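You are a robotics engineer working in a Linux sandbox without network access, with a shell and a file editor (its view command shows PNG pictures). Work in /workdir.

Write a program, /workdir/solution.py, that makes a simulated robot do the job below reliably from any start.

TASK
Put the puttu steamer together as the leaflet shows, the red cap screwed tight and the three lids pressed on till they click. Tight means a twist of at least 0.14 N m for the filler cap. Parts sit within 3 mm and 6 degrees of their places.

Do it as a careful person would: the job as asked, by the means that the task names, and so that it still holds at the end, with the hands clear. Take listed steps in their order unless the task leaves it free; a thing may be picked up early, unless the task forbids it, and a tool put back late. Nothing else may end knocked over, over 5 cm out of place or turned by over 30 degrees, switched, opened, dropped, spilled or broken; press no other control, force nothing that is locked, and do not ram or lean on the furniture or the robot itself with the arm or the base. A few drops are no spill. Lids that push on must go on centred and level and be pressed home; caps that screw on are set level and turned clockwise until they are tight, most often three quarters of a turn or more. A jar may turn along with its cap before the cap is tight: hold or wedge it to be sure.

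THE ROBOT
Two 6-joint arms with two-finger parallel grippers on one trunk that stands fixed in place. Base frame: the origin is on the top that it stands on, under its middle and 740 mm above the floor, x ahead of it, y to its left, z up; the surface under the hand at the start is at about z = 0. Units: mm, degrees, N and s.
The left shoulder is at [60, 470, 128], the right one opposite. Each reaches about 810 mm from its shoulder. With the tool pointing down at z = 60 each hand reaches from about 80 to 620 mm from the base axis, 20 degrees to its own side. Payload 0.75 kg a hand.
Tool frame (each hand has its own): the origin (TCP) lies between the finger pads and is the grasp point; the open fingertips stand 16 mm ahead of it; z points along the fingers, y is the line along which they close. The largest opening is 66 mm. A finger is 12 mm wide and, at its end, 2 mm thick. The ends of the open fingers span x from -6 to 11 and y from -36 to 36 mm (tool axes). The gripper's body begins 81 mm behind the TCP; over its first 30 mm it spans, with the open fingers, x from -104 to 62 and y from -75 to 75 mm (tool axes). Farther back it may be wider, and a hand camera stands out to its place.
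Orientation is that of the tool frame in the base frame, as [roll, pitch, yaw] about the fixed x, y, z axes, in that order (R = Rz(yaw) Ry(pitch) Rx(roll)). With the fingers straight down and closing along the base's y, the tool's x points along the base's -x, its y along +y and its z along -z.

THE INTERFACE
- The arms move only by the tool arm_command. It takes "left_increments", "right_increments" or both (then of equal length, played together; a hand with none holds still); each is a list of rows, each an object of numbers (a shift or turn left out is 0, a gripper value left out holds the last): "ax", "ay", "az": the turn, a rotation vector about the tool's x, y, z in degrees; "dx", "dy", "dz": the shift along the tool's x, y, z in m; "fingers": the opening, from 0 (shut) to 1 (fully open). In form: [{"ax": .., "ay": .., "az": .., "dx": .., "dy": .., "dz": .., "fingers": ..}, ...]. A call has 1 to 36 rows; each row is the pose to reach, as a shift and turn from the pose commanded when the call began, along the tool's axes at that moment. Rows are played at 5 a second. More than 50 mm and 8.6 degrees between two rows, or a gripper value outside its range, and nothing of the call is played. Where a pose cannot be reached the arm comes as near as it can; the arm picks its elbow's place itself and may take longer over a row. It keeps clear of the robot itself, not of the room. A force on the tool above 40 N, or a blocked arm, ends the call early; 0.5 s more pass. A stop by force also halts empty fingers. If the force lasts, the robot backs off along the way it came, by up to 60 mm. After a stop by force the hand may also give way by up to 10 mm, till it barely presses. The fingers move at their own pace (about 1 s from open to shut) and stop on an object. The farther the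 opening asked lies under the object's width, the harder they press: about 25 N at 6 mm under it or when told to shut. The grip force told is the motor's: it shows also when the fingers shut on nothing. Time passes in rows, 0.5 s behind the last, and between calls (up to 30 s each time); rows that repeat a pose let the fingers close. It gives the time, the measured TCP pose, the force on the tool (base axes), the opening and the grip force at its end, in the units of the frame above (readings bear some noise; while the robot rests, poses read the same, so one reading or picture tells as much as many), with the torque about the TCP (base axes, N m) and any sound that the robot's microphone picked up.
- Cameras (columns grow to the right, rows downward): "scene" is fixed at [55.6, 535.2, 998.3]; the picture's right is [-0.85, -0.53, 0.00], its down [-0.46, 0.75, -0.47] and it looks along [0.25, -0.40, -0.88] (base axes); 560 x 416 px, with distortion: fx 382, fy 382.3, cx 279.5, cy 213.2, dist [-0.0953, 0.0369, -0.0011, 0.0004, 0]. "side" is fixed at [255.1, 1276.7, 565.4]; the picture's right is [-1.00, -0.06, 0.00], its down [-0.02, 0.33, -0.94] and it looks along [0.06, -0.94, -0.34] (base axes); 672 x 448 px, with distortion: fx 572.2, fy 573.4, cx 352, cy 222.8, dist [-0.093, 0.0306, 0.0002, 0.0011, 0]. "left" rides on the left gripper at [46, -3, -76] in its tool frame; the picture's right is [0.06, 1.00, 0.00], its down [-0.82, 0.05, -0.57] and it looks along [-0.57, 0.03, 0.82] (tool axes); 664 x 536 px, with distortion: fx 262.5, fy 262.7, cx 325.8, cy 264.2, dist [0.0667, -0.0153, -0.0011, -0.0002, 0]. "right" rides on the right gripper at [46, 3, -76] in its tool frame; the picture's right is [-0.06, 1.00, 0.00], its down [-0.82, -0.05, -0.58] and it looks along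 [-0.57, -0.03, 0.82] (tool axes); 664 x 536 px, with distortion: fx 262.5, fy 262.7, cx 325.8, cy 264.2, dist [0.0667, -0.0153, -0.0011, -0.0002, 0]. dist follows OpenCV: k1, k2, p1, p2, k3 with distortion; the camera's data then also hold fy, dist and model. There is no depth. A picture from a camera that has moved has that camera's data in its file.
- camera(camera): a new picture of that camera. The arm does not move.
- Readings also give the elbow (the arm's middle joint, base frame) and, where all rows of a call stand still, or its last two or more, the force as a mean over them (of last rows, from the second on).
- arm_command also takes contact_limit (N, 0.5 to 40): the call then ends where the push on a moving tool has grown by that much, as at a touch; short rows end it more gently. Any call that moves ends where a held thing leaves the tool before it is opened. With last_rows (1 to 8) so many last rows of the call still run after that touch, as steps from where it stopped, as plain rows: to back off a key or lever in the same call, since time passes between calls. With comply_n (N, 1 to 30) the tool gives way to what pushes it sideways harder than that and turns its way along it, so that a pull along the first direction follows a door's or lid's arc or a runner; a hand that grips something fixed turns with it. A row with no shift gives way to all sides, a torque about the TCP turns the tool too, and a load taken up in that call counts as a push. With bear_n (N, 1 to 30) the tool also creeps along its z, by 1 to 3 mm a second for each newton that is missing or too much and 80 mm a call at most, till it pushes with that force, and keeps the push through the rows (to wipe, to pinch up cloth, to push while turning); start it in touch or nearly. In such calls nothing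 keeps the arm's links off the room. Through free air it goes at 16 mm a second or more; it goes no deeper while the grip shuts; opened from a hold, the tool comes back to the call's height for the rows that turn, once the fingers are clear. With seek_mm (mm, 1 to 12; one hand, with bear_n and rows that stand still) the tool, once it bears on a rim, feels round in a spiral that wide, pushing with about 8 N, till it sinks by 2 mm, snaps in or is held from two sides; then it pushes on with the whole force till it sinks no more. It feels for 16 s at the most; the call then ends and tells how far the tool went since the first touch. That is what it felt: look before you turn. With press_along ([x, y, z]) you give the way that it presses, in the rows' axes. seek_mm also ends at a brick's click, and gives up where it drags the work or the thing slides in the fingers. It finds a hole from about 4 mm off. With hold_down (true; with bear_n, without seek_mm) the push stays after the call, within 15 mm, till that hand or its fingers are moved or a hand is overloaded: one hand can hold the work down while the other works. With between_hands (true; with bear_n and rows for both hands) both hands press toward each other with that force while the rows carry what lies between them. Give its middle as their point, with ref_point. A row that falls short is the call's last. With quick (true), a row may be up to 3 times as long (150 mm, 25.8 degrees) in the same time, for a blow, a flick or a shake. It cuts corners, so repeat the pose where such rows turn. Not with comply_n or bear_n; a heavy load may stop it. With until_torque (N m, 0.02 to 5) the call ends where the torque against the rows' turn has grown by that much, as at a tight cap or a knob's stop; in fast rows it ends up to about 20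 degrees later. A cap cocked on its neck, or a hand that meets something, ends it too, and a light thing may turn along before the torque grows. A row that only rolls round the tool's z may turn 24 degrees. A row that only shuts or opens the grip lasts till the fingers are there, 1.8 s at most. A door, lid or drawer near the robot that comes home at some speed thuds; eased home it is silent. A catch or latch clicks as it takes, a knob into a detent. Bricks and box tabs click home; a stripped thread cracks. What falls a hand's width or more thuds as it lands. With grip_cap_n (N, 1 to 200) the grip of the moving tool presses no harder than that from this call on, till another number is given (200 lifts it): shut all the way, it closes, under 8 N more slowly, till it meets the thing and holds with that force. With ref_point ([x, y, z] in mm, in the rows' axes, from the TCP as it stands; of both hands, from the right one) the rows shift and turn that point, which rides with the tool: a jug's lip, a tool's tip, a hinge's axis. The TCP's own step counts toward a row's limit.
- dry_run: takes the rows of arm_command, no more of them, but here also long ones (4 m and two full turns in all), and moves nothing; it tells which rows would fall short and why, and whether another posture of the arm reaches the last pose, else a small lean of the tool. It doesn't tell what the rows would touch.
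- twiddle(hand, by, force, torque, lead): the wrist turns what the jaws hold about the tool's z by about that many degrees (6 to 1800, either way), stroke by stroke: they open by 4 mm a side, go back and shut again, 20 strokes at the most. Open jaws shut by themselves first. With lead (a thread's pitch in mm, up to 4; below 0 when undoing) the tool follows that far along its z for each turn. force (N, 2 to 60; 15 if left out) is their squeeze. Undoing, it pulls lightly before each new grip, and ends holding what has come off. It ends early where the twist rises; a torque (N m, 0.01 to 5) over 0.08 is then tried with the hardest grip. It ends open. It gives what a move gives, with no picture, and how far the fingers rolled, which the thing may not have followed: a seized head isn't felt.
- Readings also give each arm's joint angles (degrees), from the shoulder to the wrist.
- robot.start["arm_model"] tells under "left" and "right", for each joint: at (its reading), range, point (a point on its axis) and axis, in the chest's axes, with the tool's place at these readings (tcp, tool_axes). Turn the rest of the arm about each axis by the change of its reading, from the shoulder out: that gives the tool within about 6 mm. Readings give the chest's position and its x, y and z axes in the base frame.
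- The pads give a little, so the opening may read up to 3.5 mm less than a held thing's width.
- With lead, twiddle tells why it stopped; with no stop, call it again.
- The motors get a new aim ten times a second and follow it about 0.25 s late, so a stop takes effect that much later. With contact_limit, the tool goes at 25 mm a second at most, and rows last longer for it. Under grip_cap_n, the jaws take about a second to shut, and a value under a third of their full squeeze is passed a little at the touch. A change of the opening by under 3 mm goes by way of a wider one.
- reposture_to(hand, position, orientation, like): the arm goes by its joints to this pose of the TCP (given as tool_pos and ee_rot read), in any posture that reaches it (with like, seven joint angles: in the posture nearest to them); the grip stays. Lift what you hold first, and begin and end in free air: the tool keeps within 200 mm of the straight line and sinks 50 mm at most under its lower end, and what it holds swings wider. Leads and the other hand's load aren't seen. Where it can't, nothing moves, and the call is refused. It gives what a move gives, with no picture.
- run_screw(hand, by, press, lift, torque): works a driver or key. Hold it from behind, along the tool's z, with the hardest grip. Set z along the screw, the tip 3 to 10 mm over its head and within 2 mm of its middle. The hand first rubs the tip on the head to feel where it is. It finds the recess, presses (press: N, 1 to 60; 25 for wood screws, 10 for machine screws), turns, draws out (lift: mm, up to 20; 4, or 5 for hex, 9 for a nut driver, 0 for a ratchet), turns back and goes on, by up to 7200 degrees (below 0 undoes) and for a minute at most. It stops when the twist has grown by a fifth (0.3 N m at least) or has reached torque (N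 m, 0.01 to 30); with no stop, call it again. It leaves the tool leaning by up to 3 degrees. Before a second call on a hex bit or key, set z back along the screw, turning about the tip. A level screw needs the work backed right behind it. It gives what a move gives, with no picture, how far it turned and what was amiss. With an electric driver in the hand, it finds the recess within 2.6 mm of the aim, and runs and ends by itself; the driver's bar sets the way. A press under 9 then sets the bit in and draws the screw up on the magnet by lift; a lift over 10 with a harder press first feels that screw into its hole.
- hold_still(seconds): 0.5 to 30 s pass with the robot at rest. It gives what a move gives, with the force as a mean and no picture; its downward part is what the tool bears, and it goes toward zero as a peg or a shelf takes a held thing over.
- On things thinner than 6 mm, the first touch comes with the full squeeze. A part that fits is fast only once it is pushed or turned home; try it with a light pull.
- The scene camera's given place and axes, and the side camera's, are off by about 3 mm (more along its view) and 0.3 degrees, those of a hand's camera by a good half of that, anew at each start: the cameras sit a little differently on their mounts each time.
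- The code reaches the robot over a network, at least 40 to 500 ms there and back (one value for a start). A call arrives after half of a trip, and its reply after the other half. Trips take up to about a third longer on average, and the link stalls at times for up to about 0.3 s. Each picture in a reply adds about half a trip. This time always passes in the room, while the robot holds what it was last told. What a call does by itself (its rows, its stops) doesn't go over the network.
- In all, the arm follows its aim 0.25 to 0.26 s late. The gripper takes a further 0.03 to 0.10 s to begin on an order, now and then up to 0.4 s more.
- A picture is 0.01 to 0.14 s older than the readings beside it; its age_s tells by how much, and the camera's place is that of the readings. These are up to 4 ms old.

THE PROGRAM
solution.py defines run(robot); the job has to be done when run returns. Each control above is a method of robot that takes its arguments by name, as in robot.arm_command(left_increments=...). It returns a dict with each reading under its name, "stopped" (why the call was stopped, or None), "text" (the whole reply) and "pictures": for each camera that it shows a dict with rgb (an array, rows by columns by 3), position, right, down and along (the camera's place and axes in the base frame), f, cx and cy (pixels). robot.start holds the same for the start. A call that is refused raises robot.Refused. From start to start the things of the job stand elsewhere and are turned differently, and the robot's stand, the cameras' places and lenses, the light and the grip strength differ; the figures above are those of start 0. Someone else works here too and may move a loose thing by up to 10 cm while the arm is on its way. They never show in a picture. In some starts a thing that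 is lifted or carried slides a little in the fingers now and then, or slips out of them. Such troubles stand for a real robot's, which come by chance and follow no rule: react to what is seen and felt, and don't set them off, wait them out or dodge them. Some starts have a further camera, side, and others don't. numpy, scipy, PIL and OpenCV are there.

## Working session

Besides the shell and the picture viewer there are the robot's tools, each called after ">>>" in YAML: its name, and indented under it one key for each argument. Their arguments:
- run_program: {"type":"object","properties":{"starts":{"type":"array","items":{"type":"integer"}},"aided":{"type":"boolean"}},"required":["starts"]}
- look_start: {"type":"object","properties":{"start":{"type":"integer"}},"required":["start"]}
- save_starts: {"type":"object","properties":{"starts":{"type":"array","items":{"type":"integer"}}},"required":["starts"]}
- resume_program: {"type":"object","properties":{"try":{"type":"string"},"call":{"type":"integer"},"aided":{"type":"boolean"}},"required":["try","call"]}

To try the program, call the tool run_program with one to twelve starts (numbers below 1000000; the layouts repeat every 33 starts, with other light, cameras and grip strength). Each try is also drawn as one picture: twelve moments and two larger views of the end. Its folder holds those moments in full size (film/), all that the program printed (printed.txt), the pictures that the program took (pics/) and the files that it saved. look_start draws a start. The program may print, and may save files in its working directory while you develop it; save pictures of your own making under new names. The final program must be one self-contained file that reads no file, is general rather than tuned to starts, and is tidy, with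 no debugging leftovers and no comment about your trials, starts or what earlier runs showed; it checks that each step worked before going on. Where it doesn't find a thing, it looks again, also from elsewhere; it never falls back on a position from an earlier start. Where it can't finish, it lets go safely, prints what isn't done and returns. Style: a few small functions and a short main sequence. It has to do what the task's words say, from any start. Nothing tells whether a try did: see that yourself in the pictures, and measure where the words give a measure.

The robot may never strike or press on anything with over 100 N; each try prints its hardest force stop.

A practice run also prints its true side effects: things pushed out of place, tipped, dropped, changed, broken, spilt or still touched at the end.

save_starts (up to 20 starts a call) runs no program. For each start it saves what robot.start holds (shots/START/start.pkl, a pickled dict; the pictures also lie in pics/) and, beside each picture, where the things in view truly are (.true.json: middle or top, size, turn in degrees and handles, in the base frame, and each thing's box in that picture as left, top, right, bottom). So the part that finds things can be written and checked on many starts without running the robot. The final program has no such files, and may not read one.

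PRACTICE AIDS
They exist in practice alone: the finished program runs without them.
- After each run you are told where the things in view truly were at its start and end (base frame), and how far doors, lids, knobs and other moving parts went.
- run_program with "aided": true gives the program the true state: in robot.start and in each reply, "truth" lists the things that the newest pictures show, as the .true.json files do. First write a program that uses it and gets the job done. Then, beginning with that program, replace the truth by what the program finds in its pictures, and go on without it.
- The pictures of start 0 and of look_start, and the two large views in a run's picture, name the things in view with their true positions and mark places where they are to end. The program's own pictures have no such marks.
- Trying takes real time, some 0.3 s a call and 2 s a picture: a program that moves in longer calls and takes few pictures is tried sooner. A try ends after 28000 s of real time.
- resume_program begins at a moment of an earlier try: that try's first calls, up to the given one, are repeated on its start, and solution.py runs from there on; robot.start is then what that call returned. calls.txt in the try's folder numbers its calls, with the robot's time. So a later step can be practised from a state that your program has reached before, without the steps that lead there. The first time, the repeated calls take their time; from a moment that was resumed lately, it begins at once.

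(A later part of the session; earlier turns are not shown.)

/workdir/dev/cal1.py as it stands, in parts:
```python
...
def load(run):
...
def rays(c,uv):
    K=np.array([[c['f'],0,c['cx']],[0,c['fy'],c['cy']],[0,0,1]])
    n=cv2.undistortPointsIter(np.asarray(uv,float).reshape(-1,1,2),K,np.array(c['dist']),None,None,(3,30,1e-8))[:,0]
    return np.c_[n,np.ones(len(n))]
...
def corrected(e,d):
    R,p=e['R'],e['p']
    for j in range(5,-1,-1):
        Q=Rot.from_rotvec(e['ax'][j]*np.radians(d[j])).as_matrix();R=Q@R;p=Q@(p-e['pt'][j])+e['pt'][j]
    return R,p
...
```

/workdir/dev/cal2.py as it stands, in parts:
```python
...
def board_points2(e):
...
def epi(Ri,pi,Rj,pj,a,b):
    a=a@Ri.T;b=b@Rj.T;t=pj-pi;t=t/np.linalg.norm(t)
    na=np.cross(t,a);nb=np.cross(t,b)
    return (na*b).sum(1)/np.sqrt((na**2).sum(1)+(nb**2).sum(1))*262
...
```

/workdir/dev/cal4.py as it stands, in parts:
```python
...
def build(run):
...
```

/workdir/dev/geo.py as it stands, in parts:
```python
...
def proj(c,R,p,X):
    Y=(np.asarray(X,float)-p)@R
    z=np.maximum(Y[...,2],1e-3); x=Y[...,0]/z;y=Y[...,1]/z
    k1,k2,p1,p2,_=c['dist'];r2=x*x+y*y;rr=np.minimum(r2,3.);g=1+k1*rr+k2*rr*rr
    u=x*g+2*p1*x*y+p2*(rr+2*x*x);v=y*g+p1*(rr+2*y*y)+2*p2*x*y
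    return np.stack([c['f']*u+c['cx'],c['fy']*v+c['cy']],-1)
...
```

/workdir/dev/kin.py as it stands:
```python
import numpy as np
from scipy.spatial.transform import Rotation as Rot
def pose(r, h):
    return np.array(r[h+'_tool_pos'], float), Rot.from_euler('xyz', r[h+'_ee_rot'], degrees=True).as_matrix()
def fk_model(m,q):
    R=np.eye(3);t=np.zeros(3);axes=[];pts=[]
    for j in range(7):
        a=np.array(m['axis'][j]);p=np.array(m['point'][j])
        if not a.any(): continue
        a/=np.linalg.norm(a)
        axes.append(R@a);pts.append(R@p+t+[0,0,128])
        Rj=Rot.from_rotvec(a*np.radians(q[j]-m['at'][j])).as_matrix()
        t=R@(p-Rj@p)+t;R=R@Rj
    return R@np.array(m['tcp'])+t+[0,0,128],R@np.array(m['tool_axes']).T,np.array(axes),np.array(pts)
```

```bash
cd /workdir; cat > dev/cal5.py <<'E'
import sys;sys.path.insert(0,'dev')
from cal2 import *
def box2(R,p,ray,B,G):
    d=ray@R.T;out=[]
    for bx,by,yaw in B:
        Q=Rz(yaw);o=(p-[bx,by,0])@Q;dd=d@Q;D=[]
        for z,g in ((0.3,G[0]),(11.7,G[1])):
            t=(z-o[2])/np.minimum(dd[:,2],-1e-3);X=o[:2]+t[:,None]*dd[:,:2]
            s=np.abs(X)-[145+g,155+g];k=s.argmax(1);i=np.arange(len(k))
            sc=np.hypot(o[2]-z,(X-o[:2])[i,k])/(o[2]-z)
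            D.append(s[i,k]/t/sc*262)
        out.append(np.min(D,0))
    out=np.array(out);return out[np.abs(out).argmin(0),np.arange(out.shape[1])]
def lens(r,G):
    r=r.copy();r2=(r[:,:2]**2).sum(1,keepdims=True);r[:,:2]=r[:,:2]*(1+G[2]/100+G[5]/100*r2)+G[3:5]/262;return r
run=sys.argv[1]
P,T,M=load(run);F,Ms,mask=pickle.load(open(f'dev/sfm_{run}.pkl','rb'))
X0=pickle.load(open(f'dev/x1_{run}.pkl','rb'))[0]
B0=np.array([(t['centre'][0],t['centre'][1],t['yaw']) for t in T if t['name'] in('tube board','sieve board')])
for e in P: e['uv']=board_points2(e)[::4];e['ray']=rays(e['pic'],e['uv']) if len(e['uv']) else np.zeros((0,3))
H=lambda n:np.c_[n,np.ones(len(n))]
Ms=[(i,j,H(F[i][0][a]),H(F[j][0][b])) for i,j,a,b in Ms]
C=[corrected(e,x) for e,x in zip(P,X0)]
Ms=[m for m in Ms if np.median(np.abs(epi(*C[m[0]],*C[m[1]],m[2],m[3])))<1 and np.linalg.norm(C[m[0]][1]-C[m[1]][1])>20]
N=len(P);x=np.r_[X0.ravel(),B0.ravel(),np.zeros(6)];x0=x.copy();I=np.eye(6)*1e-3
for it,sc in enumerate([1.5,1,.7,.7,.5,.5,.5,.5]):
    X=x[:6*N].reshape(N,6);B=x[6*N:-6].reshape(-1,3);G=x[-6:]
    C=[[corrected(e,d)]+[corrected(e,d+I[k]) for k in range(6)] for e,d in zip(P,X)]
    A=np.zeros((len(x),len(x)));g=np.zeros(len(x));st=[[],[]]
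    def add(r,J,idx,w0):
        w=w0/(1+(r/sc)**2);A[np.ix_(idx,idx)]+=J.T@(J*w[:,None]);g[idx]+=J.T@(w*r)
    for i,e in enumerate(P):
        ry=lens(e['ray'],G)
        r=box2(*C[i][0],ry,B,G);st[0].append(r)
        J=[box2(*C[i][k+1],ry,B,G) for k in range(6)]+[box2(*C[i][0],ry,B+I[k].reshape(2,3),G) for k in range(6)]+[box2(*C[i][0],lens(e['ray'],G+I[k]),B,G+I[k]) for k in range(6)]
        add(r,(np.array(J)-r).T/1e-3,np.r_[6*i:6*i+6,6*N:6*N+12],.5)
    for i,j,a0,b0 in Ms:
        a,b=lens(a0,G),lens(b0,G)
        r=epi(*C[i][0],*C[j][0],a,b);st[1].append(r)
        J=[epi(*C[i][k+1],*C[j][0],a,b) for k in range(6)]+[epi(*C[i][0],*C[j][k+1],a,b) for k in range(6)]+[epi(*C[i][0],*C[j][0],lens(a0,G+I[k]),lens(b0,G+I[k])) for k in range(2,6)]
        add(r,(np.array(J)-r).T/1e-3,np.r_[6*i:6*i+6,6*j:6*j+6,6*N+8:6*N+12],1)
    w=np.r_[np.full(6*N,.3),[10,10,10]*2,[.1]*6];A+=np.diag(w);g+=w*(x-x0)
    x-=np.linalg.solve(A,g)
print(run,[np.median(np.abs(np.concatenate(s))) for s in st],x[6*N:-6]-B0.ravel(),'G',x[-6:],np.sqrt(np.diag(np.linalg.inv(A)))[-6:])
A=A[:-6,:-6];x=x[:-6];w=w[:-6];x0=x0[:-6]
X=x[:6*N].reshape(N,6);S=np.sqrt(np.diag(np.linalg.inv(A))[:6*N]).reshape(N,6)
pickle.dump((X,S,x[6*N:],A-np.diag(w),x+np.linalg.lstsq(A-np.diag(w)+1e-6*np.eye(len(x)),w*(x-x0),rcond=None)[0]),open(f'dev/x1_{run}.pkl','wb'))
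E
export OMP_NUM_THREADS=1; (python3 dev/cal5.py 005_start1; python3 dev/cal5.py 005_start19) & python3 dev/cal5.py 005_start8; wait; python3 dev/cal4.py | cut -c1-330
```

```text
005_start1 [np.float64(0.12145330834628583), np.float64(0.16593957051601987)] [ 0.26 -0.25 -0.    0.12 -0.41 -0.35] G [-2.42 -0.19 -0.24  0.32  0.48 -0.1 ] [0.16 0.12 0.15 0.16 0.26 0.05]
005_start8 [np.float64(0.13012357877192252), np.float64(0.16085305876426978)] [-0.07  0.03 -0.12  0.04 -0.08 -0.29] G [-2.19 -0.4  -0.12  0.3   0.61  0.  ] [0.15 0.12 0.12 0.15 0.25 0.04]
005_start19 [np.float64(0.1266993561463174), np.float64(0.16891324167474076)] [ 0.04 -0.23 -0.42  0.05 -0.36  0.07] G [-2.36 -0.47 -0.49  0.21 -0.04 -0.08] [0.15 0.12 0.13 0.15 0.27 0.04]
005_start1
['off'] 3444
['off', 'camt', 'camr'] 2491
   off [-0.18 -0.74  1.    2.13 -1.77  1.45]   camt [ 2.42  1.4  -2.67]   camr [-0.08 -0.19  0.11]
   off [-0.56  0.11 -0.56  0.57  2.2   2.34]   camt [ 2.6  -0.91 -2.3 ]   camr [-0.18  0.33  0.08]
['off', 'camt', 'camr', 'baset'] 2004
['off', 'camt', 'camr', 'baser'] 2403
['off', 'camt', 'camr', 'links'] 2448
['off', 'camt', 'camr', 'sag'] 2338
['off', 'camt', 'camr', 'gsign'] 2484
['off', 'camt', 'camr', 'back'] 2370
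['off', 'camt', 'camr', 'scale'] 2263
['off', 'camt', 'camr', 'ft'] 2301
['off', 'camt', 'camr', 'sag', 'back', 'gsign'] 2173
   off [-0.15 -0.75 -0.18  2.14 -1.77  1.44]   camt [ 2.82  1.48 -2.77]   camr [-0.1  -0.28  0.08]   sag [ 0.03  0.29 -1.09 -1.71]   back [ 0.05 -0.14 -0.15  0.01 -0.17 -0.  ]   gsign [-0.02 -0.    0.12  0.15]
   off [-0.57  0.21  1.02  0.57  2.33  2.32]   camt [ 2.43 -0.92 -2.01]   camr [-0.19  0.35  0.08]   sag [-0.01 -0.48 -0.11  0.89]   back [-0.03  0.01 -0.01 -0.02  0.03 -0.04]   gsign [0.01 0.03 0.01 0.02]
['off', 'camt', 'camr', 'sag', 'back', 'gsign', 'scale', 'baset', 'baser'] 1537
   off [-1.89 -3.    3.07  2.22 -0.93  1.23]   camt [1.54 1.79 1.41]   camr [-0.09 -0.2  -0.  ]   sag [ 0.52 -0.67 -2.1  -0.74]   back [-0.01 -0.06 -0.12 -0.03 -0.15  0.08]   gsign [-0.08  0.09  0.03  0.02]   scale [ 0.41 -2.59  0.03 -1.94 -0.42 -0.03]   baset [-9.28 -4.41  2.99]   baser [-0.1  -0.28]
   off [ 1.02  1.72 -1.21  0.5   1.85  2.48]   camt [ 2.56 -0.67 -2.9 ]   camr [-0.12  0.37  0.07]   sag [-0.29  0.05  0.48  0.68]   back [-0.01 -0.08 -0.08  0.02  0.05 -0.03]   gsign [ 0.05 -0.03  0.03  0.02]   scale [-0.17  1.7   0.24  0.73  0.22 -0.04]   baset [12.4  -5.95  0.58]   baser [0.17 0.09]
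005_start19
['off'] 1323
['off', 'camt', 'camr'] 918
   off [ 1.05  0.41 -0.22 -1.64 -0.66  1.36]   camt [ 3.18  0.77 -3.98]   camr [-0.06 -0.22  0.01]
   off [-0.95  0.26 -0.37  1.84  1.93  1.5 ]   camt [ 0.17  1.42 -0.48]   camr [-0.1  -0.04  0.06]
['off', 'camt', 'camr', 'baset'] 680
['off', 'camt', 'camr', 'baser'] 788
['off', 'camt', 'camr', 'links'] 896
['off', 'camt', 'camr', 'sag'] 862
['off', 'camt', 'camr', 'gsign'] 905
['off', 'camt', 'camr', 'back'] 890
['off', 'camt', 'camr', 'scale'] 853
['off', 'camt', 'camr', 'ft'] 901
['off', 'camt', 'camr', 'sag', 'back', 'gsign'] 821
   off [ 1.07  0.1   0.22 -1.65 -0.81  1.33]   camt [ 3.12  0.58 -4.4 ]   camr [-0.11 -0.23 -0.02]   sag [ 0.04 -0.07 -0.25 -0.63]   back [ 0.02 -0.08 -0.05  0.02 -0.05  0.  ]   gsign [0.   0.01 0.01 0.07]
   off [-0.94 -0.05  0.79  1.85  1.75  1.57]   camt [-0.19  1.3  -1.01]   camr [-0.1  -0.01  0.04]   sag [ 0.02 -0.25 -0.14 -0.45]   back [ 0.01 -0.04 -0.06 -0.01 -0.   -0.02]   gsign [-0.    0.02  0.    0.05]
['off', 'camt', 'camr', 'sag', 'back', 'gsign', 'scale', 'baset', 'baser'] 555
   off [ 1.36  0.44  0.1  -1.65 -1.46  1.34]   camt [ 1.84  1.04 -3.13]   camr [ 0.05  0.07 -0.  ]   sag [ 0.   -0.01  1.46 -0.07]   back [ 0.   -0.03 -0.03  0.01 -0.03 -0.  ]   gsign [ 0.01  0.   -0.    0.06]   scale [ 0.04  0.15  0.06  1.44  0.19 -0.01]   baset [-1.88  3.8   2.87]   baser [ 0.11 -0.36]
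   off [-1.6   0.25  0.57  1.81  1.68  1.46]   camt [-0.49  1.14  1.04]   camr [-0.1   0.05  0.04]   sag [ 0.01 -0.16 -0.34  0.02]   back [ 0.   -0.02 -0.03 -0.01  0.01 -0.02]   gsign [ 0.01  0.02 -0.01  0.05]   scale [-0.    0.03 -0.06 -0.48 -0.01 -0.01]   baset [-9.43  5.11  2.53]   baser [ 0.21 -0.04]
005_start8
['off'] 1477
['off', 'camt', 'camr'] 1064
   off [-0.2  -0.5   0.35  0.72 -0.57  0.26]   camt [ 0.85  0.97 -1.16]   camr [ 0.23 -0.3  -0.06]
   off [-1.26 -0.58  0.18  3.49  0.03 -1.31]   camt [ 0.01 -2.62 -0.66]   camr [-0.04  0.   -0.04]
['off', 'camt', 'camr', 'baset'] 775
['off', 'camt', 'camr', 'baser'] 973
['off', 'camt', 'camr', 'links'] 1027
['off', 'camt', 'camr', 'sag'] 1043
['off', 'camt', 'camr', 'gsign'] 1058
['off', 'camt', 'camr', 'back'] 1047
['off', 'camt', 'camr', 'scale'] 922
['off', 'camt', 'camr', 'ft'] 1002
['off', 'camt', 'camr', 'sag', 'back', 'gsign'] 1010
   off [-0.19 -0.69  0.48  0.73 -0.54  0.34]   camt [ 1.05  0.84 -0.81]   camr [ 0.22 -0.25 -0.  ]   sag [ 0.02 -0.03  0.31 -0.07]   back [ 0.03  0.01 -0.    0.04 -0.01  0.02]   gsign [-0.02  0.01  0.04  0.03]
   off [-1.22 -0.53  0.54  3.48  0.03 -1.3 ]   camt [-0.03 -2.58 -0.56]   camr [-0.06  0.01 -0.07]   sag [-0.01 -0.1  -0.49  0.64]   back [-0.01  0.01 -0.01 -0.03  0.03  0.02]   gsign [-0.01  0.01  0.04 -0.02]
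['off', 'camt', 'camr', 'sag', 'back', 'gsign', 'scale', 'baset', 'baser'] 538
   off [-0.59 -1.14  0.14  0.79 -1.09  0.26]   camt [-0.95 -0.06 -0.78]   camr [ 0.02 -0.09  0.06]   sag [ 0.07  0.29  0.03 -0.08]   back [-0.02  0.02  0.03 -0.    0.01  0.02]   gsign [-0.03  0.   -0.02 -0.02]   scale [ 0.27 -0.27 -0.16 -0.08  0.09  0.02]   baset [-5.57  7.78  2.6 ]   baser [-0.12  0.21]
   off [-1.   -0.1  -1.01  3.4   1.82 -1.22]   camt [-0.55 -1.77 -4.35]   camr [ 0.07  0.06 -0.05]   sag [-0.1   0.2  -1.28 -1.36]   back [-0.   -0.02 -0.02 -0.    0.03  0.04]   gsign [-0.   -0.03  0.06 -0.03]   scale [ 0.    0.7  -0.07 -0.4  -0.84 -0.08]   baset [-3.46  5.1  -6.86]   baser [0.34 0.26]
```

```bash
cd /workdir; cat > dev/cal6.py <<'E'
import sys;sys.path.insert(0,'dev')
from cal4 import *
for run in sys.argv[1:]:
  P,cols,A,xs=build(run);N=len(P);names=['off','camt','camr'];n=12
  X,S,*_=pickle.load(open(f'dev/x1_{run}.pkl','rb'))
  for h in('left','right'):
    idx=[i for i,e in enumerate(P) if e['hand']==h and S[i].max()<.6]
    G=[np.hstack([cols[i][k] for k in names]) for i in idx]
    Ws=[np.linalg.cholesky(np.linalg.inv(np.linalg.inv(A[6*i:6*i+6,6*i:6*i+6]+.3*np.eye(6))*4+.05**2*np.eye(6))).T for i in idx]
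    pr=np.r_[[1/3]*6,[1/2]*3,[1/.2]*3]
    th=least_squares(lambda t:np.r_[np.concatenate([W@(X[i]-g@t) for i,g,W in zip(idx,G,Ws)]),t*pr],np.zeros(12),loss='soft_l1').x
    print(h,th)
    for i,g,W in zip(idx,G,Ws):
        e=P[i];R1,p1=corrected(e,X[i]);R0,p0=corrected(e,g@th)
        Q=R1@R0.T;w=Rot.from_matrix(Q).as_rotvec(degrees=True)
        pt=p0+R0[:,2]*250*.82-R0[:,1]*250*.57
        b=np.degrees(np.arctan2(e['tp'][1]-e['pt'][0][1],e['tp'][0]-60))
        print(np.delete(e['q'],2).round(0),(X[i]-g@th).round(1),'w',(w@Rz(b)).round(1),'d250',((Q@(pt-p0)+p1-pt)@Rz(b)).round(1),round(np.linalg.norm(W@(X[i]-g@th)),1),e['pic']['age_s'],(np.array(e['r'][h+'_ft_force'])@Rz(b)).round(0))
E
python3 dev/cal6.py 005_start1
```

```text
left [-0.34 -0.04 -0.26  2.03 -0.86  1.47  3.6   1.37 -1.2   0.15 -0.2  -0.02]
[  2.   7.  82.   7.  93. -37.] [-0.2 -0.4  0.5 -0.  -0.2 -0.1] w [ 0.  -0.1  0.1] d250 [-1.1  1.4  0.1] 2.7 0.101 [-7. -1. -2.]
[ 63. -15. 103.  -9. 114.   3.] [ 0.3 -0.   0.1  0.1 -0.1  0.3] w [ 0. -0. -0.] d250 [-0.  -1.4 -0.6] 2.3 0.079 [-5.  3. -3.]
[ 47. -15. 101. -12.  96.  27.] [-0.1  0.  -0.3  0.   0.4 -0.1] w [0.  0.2 0. ] d250 [-1.   0.3  1.5] 2.8 0.083 [-5.  0. -4.]
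[ 28.   1.  88.  -0.  92. -27.] [-0.1 -0.2  0.2  0.  -0.1 -0. ] w [-0.  -0.1  0.1] d250 [-0.3  0.3  0.1] 1.4 0.097 [-7.  1. -4.]
[ 73.  -9. 108.  -7.  78.  36.] [ 0.1  0.2 -0.3 -0.1  0.2  0.1] w [ 0.1  0.  -0. ] d250 [ 0.8 -0.2  0.8] 2.1 0.078 [4. 0. 3.]
[ 50.  13.  67.   7. 115.  29.] [-0.1 -0.1  0.1  0.2 -0.  -0. ] w [-0.2 -0.   0.1] d250 [-0.3 -0.4  0.4] 2.4 0.093 [-10.  -1.  -5.]
[ 41.  29.  49.   6. 117.  41.] [-0.3 -0.4  0.8  0.2 -0.4 -0.3] w [-0.3  0.   0.1] d250 [-1.4  0.8 -0.4] 3.4 0.076 [-12.  -0.  -5.]
[ 38.  36.  29.  -0. 116. -16.] [-0.1 -0.1  0.2  0.  -0.1 -0. ] w [-0.  0.  0.] d250 [-0.2  0.7 -0.2] 1.5 0.098 [-12.  -1.  -6.]
[ 70.  21.  66.   0.  94. -14.] [ 0.4  0.3 -0.3 -0.3 -0.   0.4] w [ 0.3 -0.1  0.1] d250 [ 1.9 -1.1 -0.4] 4.7 0.088 [2. 0. 3.]
[61. 21. 56.  4. 94. 61.] [-0.1 -0.1  0.2  0.  -0.1 -0.1] w [ 0. -0. -0.] d250 [-0.4  0.8  0.1] 1.5 0.097 [-2.  0. -5.]
[60. 29. 53.  1. 98.  1.] [ 0.1  0.3 -0.6 -0.1  0.3  0.1] w [0.1 0.  0.1] d250 [1.  0.1 0.3] 2.4 0.083 [11. -0.  4.]
[ 64.  35.  52.  14. 107.  18.] [ 0.2 -0.1  0.4 -0.2 -0.4  0.1] w [ 0.2 -0.1  0. ] d250 [ 0.5 -0.6 -1.4] 2.0 0.094 [13.  1.  3.]
[ 70.  24.  57.  -3.  98. -40.] [ 0.6  0.   0.1 -0.5 -0.3  0.6] w [ 0.5 -0.2  0.1] d250 [ 1.5 -2.2 -0.6] 4.7 0.095 [12.  1.  4.]
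[ 71.  15.  82.   3.  83. -19.] [ 0.4  0.4 -0.6 -0.3  0.2  0.5] w [ 0.3 -0.   0. ] d250 [ 2.3 -0.8  0.5] 5.2 0.101 [9. 1. 2.]
[58. 22. 72. -4. 98. -3.] [ 0.2 -0.1  0.3 -0.1 -0.4  0.3] w [ 0.1 -0.1  0.1] d250 [ 0.3 -0.9 -1.3] 1.6 0.092 [-10.  -0.  -3.]
[58.  6. 90.  0. 86. 18.] [ 0.1  0.1 -0.2 -0.1  0.1  0.2] w [ 0.1 -0.   0.1] d250 [ 0.6 -0.4  0.3] 1.5 0.075 [9. 0. 2.]
[ 36.  -3. 106.  10.  74.  13.] [-0.2 -0.2  0.1  0.1  0.  -0.1] w [-0.  -0.1  0.1] d250 [-0.4  0.6  0.4] 2.7 0.087 [6. 1. 2.]
[ 24.   8.  93.  -6.  88. -48.] [ 0.2 -0.8  1.3 -0.  -0.8  0.5] w [ 0.1 -0.4  0.1] d250 [-2.4 -1.2 -1.5] 2.8 0.081 [ 8. -1.  1.]
[ -5.  14.  82.   8.  91. -65.] [-0.3 -0.3  0.5  0.1 -0.3 -0.3] w [-0.1 -0.2  0.1] d250 [-0.9  1.7 -0.4] 3.3 0.084 [10. -1.  2.]
right [-0.67  0.27 -0.81  0.71  2.19  1.95  0.53 -2.4  -2.32 -0.16  0.45  0.02]
[ -1. -42. 128.  12. 100.   9.] [ 0.6  0.9 -0.3 -0.2 -0.3  0.4] w [-0.1  0.4  0.1] d250 [ 2.1 -0.8 -0.3] 6.4 0.091 [ 2. -2.  3.]
[ 10. -25. 108.  -0.  98. -25.] [-0.2  0.6 -0.2  0.  -0.1 -0.2] w [0.1 0.3 0. ] d250 [ 1.3 -0.4 -1. ] 5.4 0.104 [-4. -0. -4.]
[  7.  -7.  95.   0.  93. -39.] [-0.1  0.8 -0.7  0.1  0.2 -0.2] w [0.1 0.4 0.1] d250 [ 2.  -0.  -0.8] 4.9 0.1 [-6.  1. -4.]
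[ 55. -19. 109.  -1. 104.  -6.] [-0.8 -0.2  0.1 -0.2  0.1 -0.8] w [-0. -0.  0.] d250 [-0.9 -3.6  0.3] 6.4 0.096 [ 4. -1.  2.]
[ 33. -12. 110.   7.  88. -37.] [-0.5  0.1 -0.   0.   0.2 -0.5] w [0.1 0.2 0. ] d250 [-1.1 -1.9  0.1] 3.7 0.079 [-3.  2. -2.]
[32.  1. 95. -7. 86. -8.] [-0.4  0.5 -0.7  0.2  0.3 -0.6] w [0.3 0.3 0.2] d250 [ 1.2 -0.7  0.3] 3.5 0.08 [-6. -1. -3.]
[ 24.  15.  62.   0. 104.  20.] [ 0.3  0.7 -1.  -0.1  0.4  0.3] w [-0.1  0.1 -0. ] d250 [ 2.4  1.  -0.5] 4.3 0.095 [-9.  0. -5.]
[68. -6. 93.  0. 94.  8.] [-0.5 -0.8  1.1 -0.1 -0.6 -0.6] w [-0.  -0.3  0.1] d250 [-2.6 -2.9 -1.6] 6.8 0.107 [ 4. -1.  0.]
[54.  3. 89.  0. 89. 32.] [-0.4  0.1 -0.4  0.2  0.4 -0.6] w [0.2 0.1 0.1] d250 [-0.3 -1.3  1.7] 7.1 0.077 [-7. -0. -3.]
[ 44.  16.  73.  -0.  92. -31.] [-0.3 -0.1  0.2  0.1 -0.1 -0.4] w [0.2 0.  0.1] d250 [-0.8 -1.5 -0.1] 3.8 0.09 [-8.  2. -3.]
[ 38.  31.  47.   0. 104.   0.] [-0.1  0.7 -1.3  0.2  0.8 -0.1] w [0.2 0.2 0.1] d250 [0.9 0.2 0.7] 2.9 0.094 [-13.   0.  -5.]
[70. 21. 70.  0. 90. 28.] [-0.1 -0.7  1.  -0.  -0.5 -0.3] w [-0.  -0.2  0.2] d250 [-1.9 -1.4  0.4] 3.9 0.107 [ 6. -1.  1.]
[59. 24. 61. 10. 94. -3.] [-0.3 -0.5  0.3  0.2  0.3 -0.2] w [0.2 0.1 0. ] d250 [-2.9 -0.9  2.7] 4.4 0.089 [-9.  1. -3.]
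[ 54.  44.  31.  -0. 106.  40.] [ 0.1  0.3 -0.5 -0.1  0.1 -0.1] w [-0.1 -0.1  0.1] d250 [ 1.1  0.1 -0.1] 4.0 0.091 [-13.  -0.  -5.]
[ 58.  36.  43.   0. 103. -12.] [-0.3 -0.8  1.2  0.2 -0.5 -0.3] w [ 0.2 -0.1  0.1] d250 [-1.9 -1.1  1. ] 4.4 0.103 [14. -1.  4.]
[57. 38. 44.  2. 89. 21.] [ 0.  -0.2  0.2  0.1 -0.2  0. ] w [ 0.1 -0.1  0. ] d250 [0.2 1.2 0.5] 2.6 0.109 [15.  0.  3.]
[ 56.  36.  48.   5.  89. -27.] [-0.2 -0.4  0.6  0.3 -0.1 -0.3] w [0.3 0.  0.1] d250 [-1.8 -0.   0.7] 5.5 0.096 [15. -1.  3.]
[56. 35. 49.  5. 88. 30.] [-0.  -0.  -0.1  0.2  0.1 -0.1] w [ 0.2 -0.   0.1] d250 [0.1 0.6 0.8] 2.1 0.098 [ 6. -1.  0.]
[61. 28. 68.  4. 76. 52.] [-0.1  0.  -0.3  0.2  0.3 -0.2] w [0.1 0.  0.1] d250 [-0.2  0.   1.4] 2.2 0.091 [11. -1.  1.]
[ 47.  18.  80.   7.  74. -26.] [-0.3 -0.1  0.3  0.3 -0.  -0.5] w [0.3 0.1 0.2] d250 [-1.4 -0.6 -0.4] 2.8 0.103 [9. 0. 0.]
[47. 14. 86. 15. 79. 42.] [-0.   0.4 -0.8  0.1  0.8  0.2] w [0.1 0.3 0. ] d250 [0.1 0.4 1.7] 3.7 0.079 [ 8. -1. -0.]
[ 31.  28.  74.  -1.  70. -46.] [ 0.   0.2 -0.1  0.2 -0.1 -0.1] w [0.2 0.  0.1] d250 [ 0.4  1.1 -1.4] 3.1 0.099 [-8.  1. -0.]
[ 40.  -6. 113.  -3.  60.  23.] [-0.3  0.4 -0.5  0.4  0.4 -0.6] w [0.3 0.3 0.1] d250 [0.5 0.7 0.5] 4.4 0.101 [ 6. -1.  1.]
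[ 11.  -6. 117.  12.  68. -42.] [-1.4  0.2 -0.9  0.1  2.4 -0.8] w [ 0.5  1.5 -0.2] d250 [-8.2 -4.6  4.7] 10.5 0.095 [ 6. -1.  1.]
```

```bash
cd /workdir
cat > dev/prof.py <<'E'
import sys;sys.path.insert(0,'dev')
from cal1 import *
def grads(rgb):
    im=cv2.GaussianBlur(rgb.astype(np.float32),(0,0),.7);return cv2.Sobel(im,cv2.CV_32F,1,0)/8,cv2.Sobel(im,cv2.CV_32F,0,1)/8
def acc(views,c,Rs,Zs):
    a=np.linspace(0,2*np.pi,36,endpoint=False);r,z,a=np.meshgrid(Rs,Zs,a)
    X=np.stack([c[0]+r*np.cos(a),c[1]+r*np.sin(a),c[2]+z],-1);Tn=np.stack([-np.sin(a),np.cos(a),0*a],-1)
    S=0;n=0
    for e,R,p in views:
        if np.linalg.norm(p-c)>330 or (c-p)@R[:,2]<50: continue
        u0=proj(e['pic'],R,p,np.array([c,c+[0,0,Zs[-1]]]))
        if not all(20<u<644 and 20<v<520 and e['m'][int(v),int(u)] for u,v in u0): continue
        uv=proj(e['pic'],R,p,X).astype(np.float32);t=proj(e['pic'],R,p,X+Tn*.1)-uv;t/=np.linalg.norm(t,axis=-1,keepdims=True)
        sh=uv.shape[:-1];U=uv.reshape(sh[0],-1,2)
        gx,gy=[cv2.remap(g,U,None,cv2.INTER_LINEAR).reshape(*sh,3) for g in e['g']]
        s=np.linalg.norm(gx*t[...,1:]-gy*t[...,:1],axis=-1)-np.linalg.norm(gx*t[...,:1]+gy*t[...,1:],axis=-1)
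        S=S+np.tanh(s/25).mean(-1);n+=1
    return S,n
out={}
spec={'puttu tube':(np.arange(15,35,.25),np.arange(-4,132,.5)),'coir grip':(np.arange(15,35,.25),np.arange(-4,48,.5)),'vented lid':(np.arange(2,35,.25),np.arange(-4,40,.5)),'stemmed sieve':(np.arange(2,26,.25),np.arange(-4,94,.5)),'filler cap':(np.arange(5,22,.25),np.arange(-4,26,.5)),'puttu steamer':(np.arange(3,106,.25),np.arange(30,110,.5))}
for run in('005_start1','005_start19'):
    P,T,M=load(run);X,S,*_=pickle.load(open(f'dev/x1_{run}.pkl','rb'));mask=pickle.load(open(f'dev/sfm_{run}.pkl','rb'))[2]
    V=[]
    for e,x,s in zip(P,X,S):
        e['g']=grads(e['pic']['rgb']);e['m']=mask[e['hand']]
        if s.max()<.9: V.append((e,*corrected(e,x)))
    for t in T:
        if t['name'] in spec and t['tilt']==0:
            c=np.array([*t['centre'][:2],t['foot_top_z'][0]]);S,n=acc(V,c,*spec[t['name']])
            o=out.setdefault(t['name'],[0,0]);o[0]=o[0]+S;o[1]+=n
ims=[]
for k,(S,n) in out.items():
    S=S/n;Rs,Zs=spec[k];print(k,n)
    pk=(S==ni.maximum_filter(S,(9,7)))&(S>.25*S.max())
    print('   ',[(float(Rs[j]),float(Zs[i]),round(float(S[i,j]),2)) for i,j in sorted(zip(*np.nonzero(pk)),key=lambda a:-S[a])[:10]])
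    im=cv2.applyColorMap((np.clip(S/S.max(),0,1)*255).astype(np.uint8)[::-1],cv2.COLORMAP_JET)[...,::-1]
    ims.append(cv2.resize(im,None,fx=1.5,fy=3))
Hh=max(i.shape[0] for i in ims)
cv2.imwrite('view/a.png',np.hstack([np.pad(i,((Hh-i.shape[0],0),(5,5),(0,0))) for i in ims])[...,::-1])
E
time python3 dev/prof.py
```

```text
puttu steamer 21
    [(6.75, 95.0, 0.63), (11.25, 84.5, 0.38), (90.5, 83.0, 0.3)]
puttu tube 18
    [(23.25, 127.0, 0.78), (29.5, 38.0, 0.32), (26.75, 30.5, 0.22), (25.25, 38.0, 0.2)]
coir grip 30
    [(26.0, 41.0, 0.81), (29.5, 40.5, 0.57), (27.75, -1.0, 0.33), (30.0, 5.0, 0.26)]
stemmed sieve 6
    [(21.5, 4.5, 0.67), (4.5, 90.5, 0.45), (6.75, 83.0, 0.29), (18.75, 39.0, 0.26), (17.5, 51.5, 0.2), (19.75, 47.5, 0.18)]
filler cap 9
    [(14.0, 20.5, 0.62), (15.5, 3.5, 0.24)]
vented lid 21
    [(28.5, 16.0, 0.47), (8.5, 32.5, 0.37)]
real	0m16.641s
user	0m14.370s
sys	0m3.047s
```

View /workdir/view/a.png

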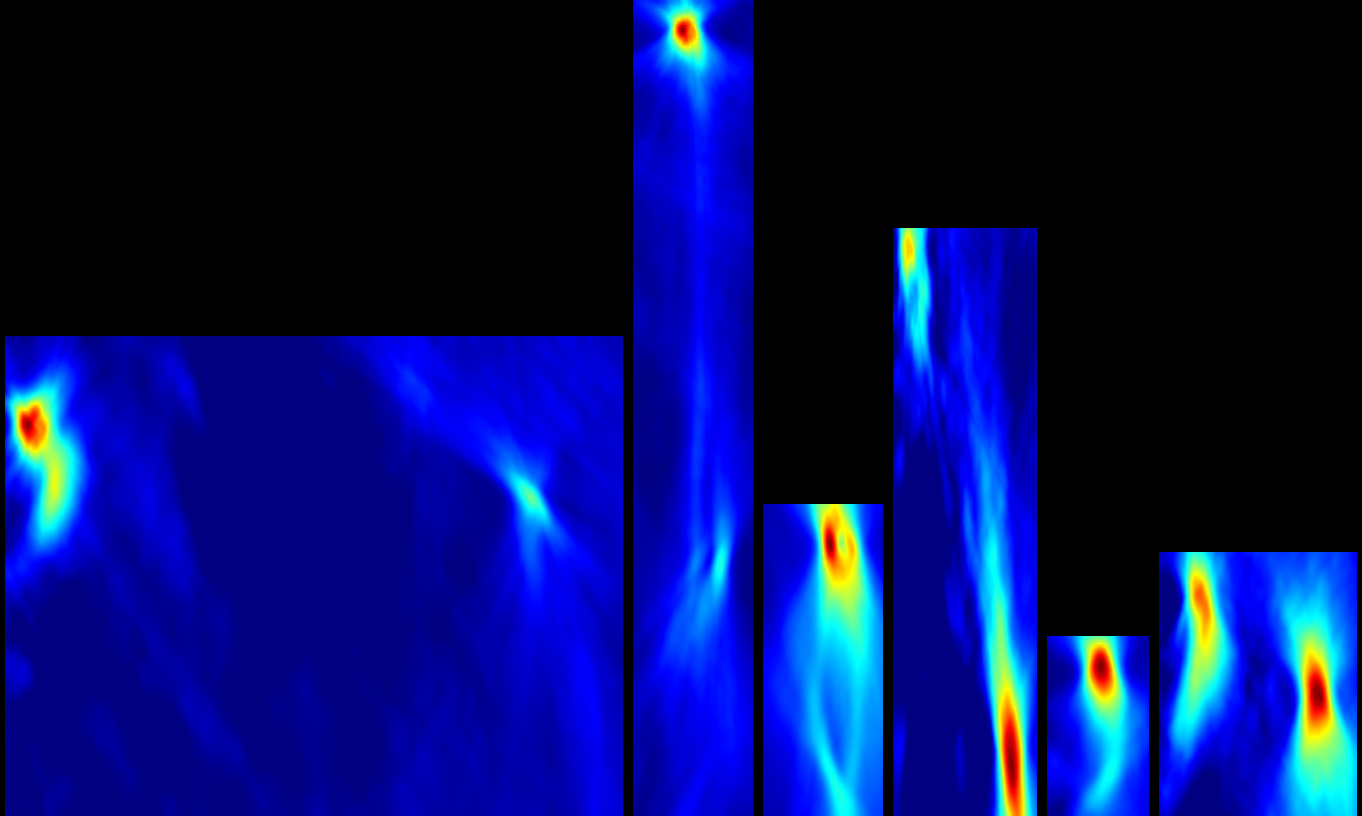

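```bash
cd /workdir; cat > dev/fric.py <<'E'
import sys;sys.path.insert(0,'dev')
import pickle,numpy as np
from scipy.spatial.transform import Rotation as Rot
from kin import pose
np.set_printoptions(precision=2,suppress=True,linewidth=200)
def Rz(a): return Rot.from_euler('z',a).as_matrix()
def Ry(a): return Rot.from_euler('y',a).as_matrix()
def ik(h,p,R):
    w=p-199.7*R[:,2]-[60,470 if h=='left' else -470,128]
    q1=np.arctan2(w[1],w[0]);r=np.hypot(w[0],w[1]);D=np.hypot(r,w[2]);L1=np.hypot(59.6,300);L2=300;b=np.arctan2(59.6,300)
    a=np.arctan2(r,w[2])-np.arccos(np.clip((D*D+L1*L1-L2*L2)/(2*D*L1),-1,1))
    e=np.pi-np.arccos(np.clip((L1*L1+L2*L2-D*D)/(2*L1*L2),-1,1))
    q2=a-b;q3=e+b
    q4,q5,q6=Rot.from_matrix((Rz(q1)@Ry(q2+q3)).T@R).as_euler('ZYZ')
    return np.array([q1,q2,q3,q4,q5,q6])
def jac(h,q):
    R=np.eye(3);p=np.array([60,470 if h=='left' else -470,128.]);A=[];Pt=[]
    for j,(ax,t) in enumerate(zip('zyyzyz',[(0,0,0),(59.6,0,300),(0,0,300),(0,0,0),(0,0,199.7),(0,0,0)])):
        A.append(R[:,'xyz'.index(ax)]);Pt.append(p);R=R@(Rz if ax=='z' else Ry)(q[j]);p=p+R@t
    return np.array([np.r_[np.cross(a,p-x)/1000,a] for a,x in zip(A,Pt)])
if __name__=='__main__':
 for run in('005_start1','005_start8','005_start19'):
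  L=pickle.load(open(f'runs/{run}/log.pkl','rb'))
  for h in('left','right'):
    rows=[];bad=False
    for e in L:
        if e['kind']=='go' and e['hand']==h:
            if 'reach' in e['r']['text']: break
            q=ik(h,*pose(e['r'],h));c=ik(h,*e['cmd']);tau=jac(h,q)@np.r_[e['r'][h+'_ft_force'],e['r'][h+'_ft_torque']]
            rows.append((q,np.degrees(c-q),tau))
    if run=='005_start1' and h=='right':
        for (q,d,t),(qp,_,_) in zip(rows[1:],rows): print(np.degrees(q).round(0),np.sign(q-qp),d,t)
    Q,D,T=map(np.array,zip(*rows))
    out=[]
    for j in range(6):
        g={1:[np.sin(Q[:,1]+.2),np.sin(Q[:,1]+Q[:,2]),np.sin(Q[:,1]+Q[:,2]+Q[:,4])],2:[np.sin(Q[:,1]+Q[:,2]),np.sin(Q[:,1]+Q[:,2]+Q[:,4])],4:[np.sin(Q[:,1]+Q[:,2]+Q[:,4])]}.get(j,[])
        A=np.array([T[:,j],np.ones(len(Q))]+g).T;x=np.linalg.lstsq(A,D[:,j],rcond=None)[0];out.append((x,np.std(A@x-D[:,j]).round(2)))
    print(run,h,*[f'{x}~{s}' for x,s in out],'|tau|',np.median(np.abs(T),0))
E
python3 dev/fric.py
```

```text
005_start1 left [-0.06  0.06]~0.25 [-0.17 -2.09 -0.3   1.7  -1.  ]~0.22 [-0.25  8.37 -8.95 -0.35]~0.13 [-0.26 -0.05]~0.2 [-0.02 -0.08 -0.82]~0.2 [-3.66 -0.06]~0.21 |tau| [0.14 0.57 2.04 0.08 1.15 0.07]
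[ 10. -25. 108.  -0.  98. -25.] [ 1.  1. -1. -1. -1. -1.] [ 0.24 -0.03 -1.08  0.06  0.03 -0.16] [-0.2   0.26  1.63 -0.1   0.72  0.1 ]
[  7.  -7.  95.   0.  93. -39.] [-1.  1. -1.  1. -1. -1.] [-0.23 -0.23 -0.95 -0.   -0.1  -0.38] [0.24 0.5  2.12 0.22 1.07 0.06]
[10.  9. 78. -8. 98. 48.] [ 1.  1. -1. -1.  1.  1.] [ 0.28 -0.3  -1.06 -0.22  0.42  0.15] [-0.38  0.88  2.36 -0.    1.18 -0.09]
[ 55. -19. 109.  -1. 104.  -6.] [ 1. -1.  1.  1.  1. -1.] [ 0.29 -0.75 -0.25  0.16  0.18 -0.17] [-0.18 -0.03 -1.21 -0.2  -0.76  0.09]
[ 33. -12. 110.   7.  88. -37.] [-1.  1.  1.  1. -1. -1.] [-0.33 -0.15 -0.99  0.21  0.07 -0.36] [0.41 0.54 1.56 0.17 0.72 0.07]
[32.  1. 95. -7. 86. -8.] [-1.  1. -1. -1. -1.  1.] [-0.19 -0.21 -1.16  0.05  0.26  0.23] [-0.13  0.71  2.33  0.08  1.2  -0.08]
[ 24.  15.  62.  -0. 104.  20.] [-1.  1. -1.  1.  1.  1.] [-0.35 -0.44 -0.86  0.02 -0.09  0.23] [ 0.24  0.7   2.6   0.07  1.74 -0.05]
[68. -6. 93. -0. 94.  8.] [ 1. -1.  1.  1. -1. -1.] [ 0.2  -1.08 -0.33  0.   -0.   -0.18] [-0.38  0.23 -0.97 -0.22 -0.87  0.03]
[54.  3. 90.  0. 89. 32.] [-1.  1. -1.  1. -1.  1.] [-0.33 -0.26 -1.01 -0.07  0.01  0.18] [-0.02  0.44  2.32 -0.12  1.43 -0.07]
[ 44.  16.  73.  -0.  92. -31.] [-1.  1. -1. -1.  1. -1.] [-0.37 -0.46 -0.77  0.11 -0.11 -0.39] [0.64 0.71 2.31 0.33 1.41 0.07]
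[ 38.  31.  47.   0. 104.   1.] [-1.  1. -1.  1.  1.  1.] [-0.18 -0.08 -1.84 -0.11  0.67  0.3 ] [ 0.18  1.07  2.97  0.01  2.39 -0.05]
[70. 21. 70.  0. 90. 28.] [ 1. -1.  1. -1. -1.  1.] [ 0.04 -1.37 -0.1  -0.09  0.04  0.13] [-0.24 -0.23 -1.5  -0.09 -1.08 -0.05]
[59. 24. 61. 10. 94. -3.] [-1.  1. -1.  1.  1. -1.] [-0.21 -0.54 -0.72  0.12 -0.1  -0.38] [ 0.39  0.66  2.43 -0.05  1.77  0.11]
[ 54.  44.  31.  -0. 106.  41.] [-1.  1. -1. -1.  1.  1.] [-0.34 -0.71 -0.61  0.1   0.05  0.44] [ 0.08  1.79  2.92  0.07  2.54 -0.1 ]
[ 58.  36.  43.   0. 103. -11.] [ 1. -1.  1.  1. -1. -1.] [ 0.25 -1.71 -0.79 -0.1   0.44 -0.41] [-0.34 -0.72 -2.91 -0.12 -2.71  0.08]
005_start1 right [-0.67 -0.08]~0.15 [ 0.68 -6.39 -0.79  5.84  1.11]~0.25 [-0.15 -7.42  6.85 -0.11]~0.32 [0.12 0.04]~0.14 [-0.    0.06 -0.84]~0.22 [-3.39 -0.03]~0.11 |tau| [0.24 0.6  2.32 0.09 1.19 0.08]
005_start8 left [-0.22  0.  ]~0.27 [ 0.13 -1.87 -0.52  1.37 -1.12]~0.25 [-0.27  5.98 -6.53 -0.17]~0.16 [-0.11  0.03]~0.17 [ 0.   -0.02 -0.73]~0.11 [-4.48 -0.01]~0.17 |tau| [0.16 0.49 1.89 0.09 1.   0.05]
005_start8 right [-0.78  0.03]~0.17 [ 0.58 -4.64 -0.46  4.07  0.94]~0.24 [ -0.22 -29.32  28.81  -1.42]~0.35 [-0.21  0.1 ]~0.19 [0.11 0.04 0.01]~0.3 [-3.67  0.04]~0.18 |tau| [0.3  0.66 2.37 0.11 1.33 0.07]
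005_start19 left [-0.33  0.11]~0.27 [ -0.14  11.68  -0.4  -12.1   -0.37]~0.47 [ -0.2  -17.38  16.77  -0.51]~0.38 [-0.21 -0.03]~0.23 [ 0.08  0.03 -0.63]~0.31 [-4.67  0.08]~0.3 |tau| [0.19 0.65 2.22 0.1  0.99 0.07]
005_start19 right [-0.28 -0.07]~0.2 [  0.6  -13.1   -0.36  12.51  -0.96]~0.33 [-0.19 -7.54  7.03  0.21]~0.28 [-0.47  0.06]~0.12 [ 0.04 -0.03 -0.36]~0.26 [-4.65 -0.01]~0.19 |tau| [0.11 0.44 1.8  0.1  1.1  0.07]
```

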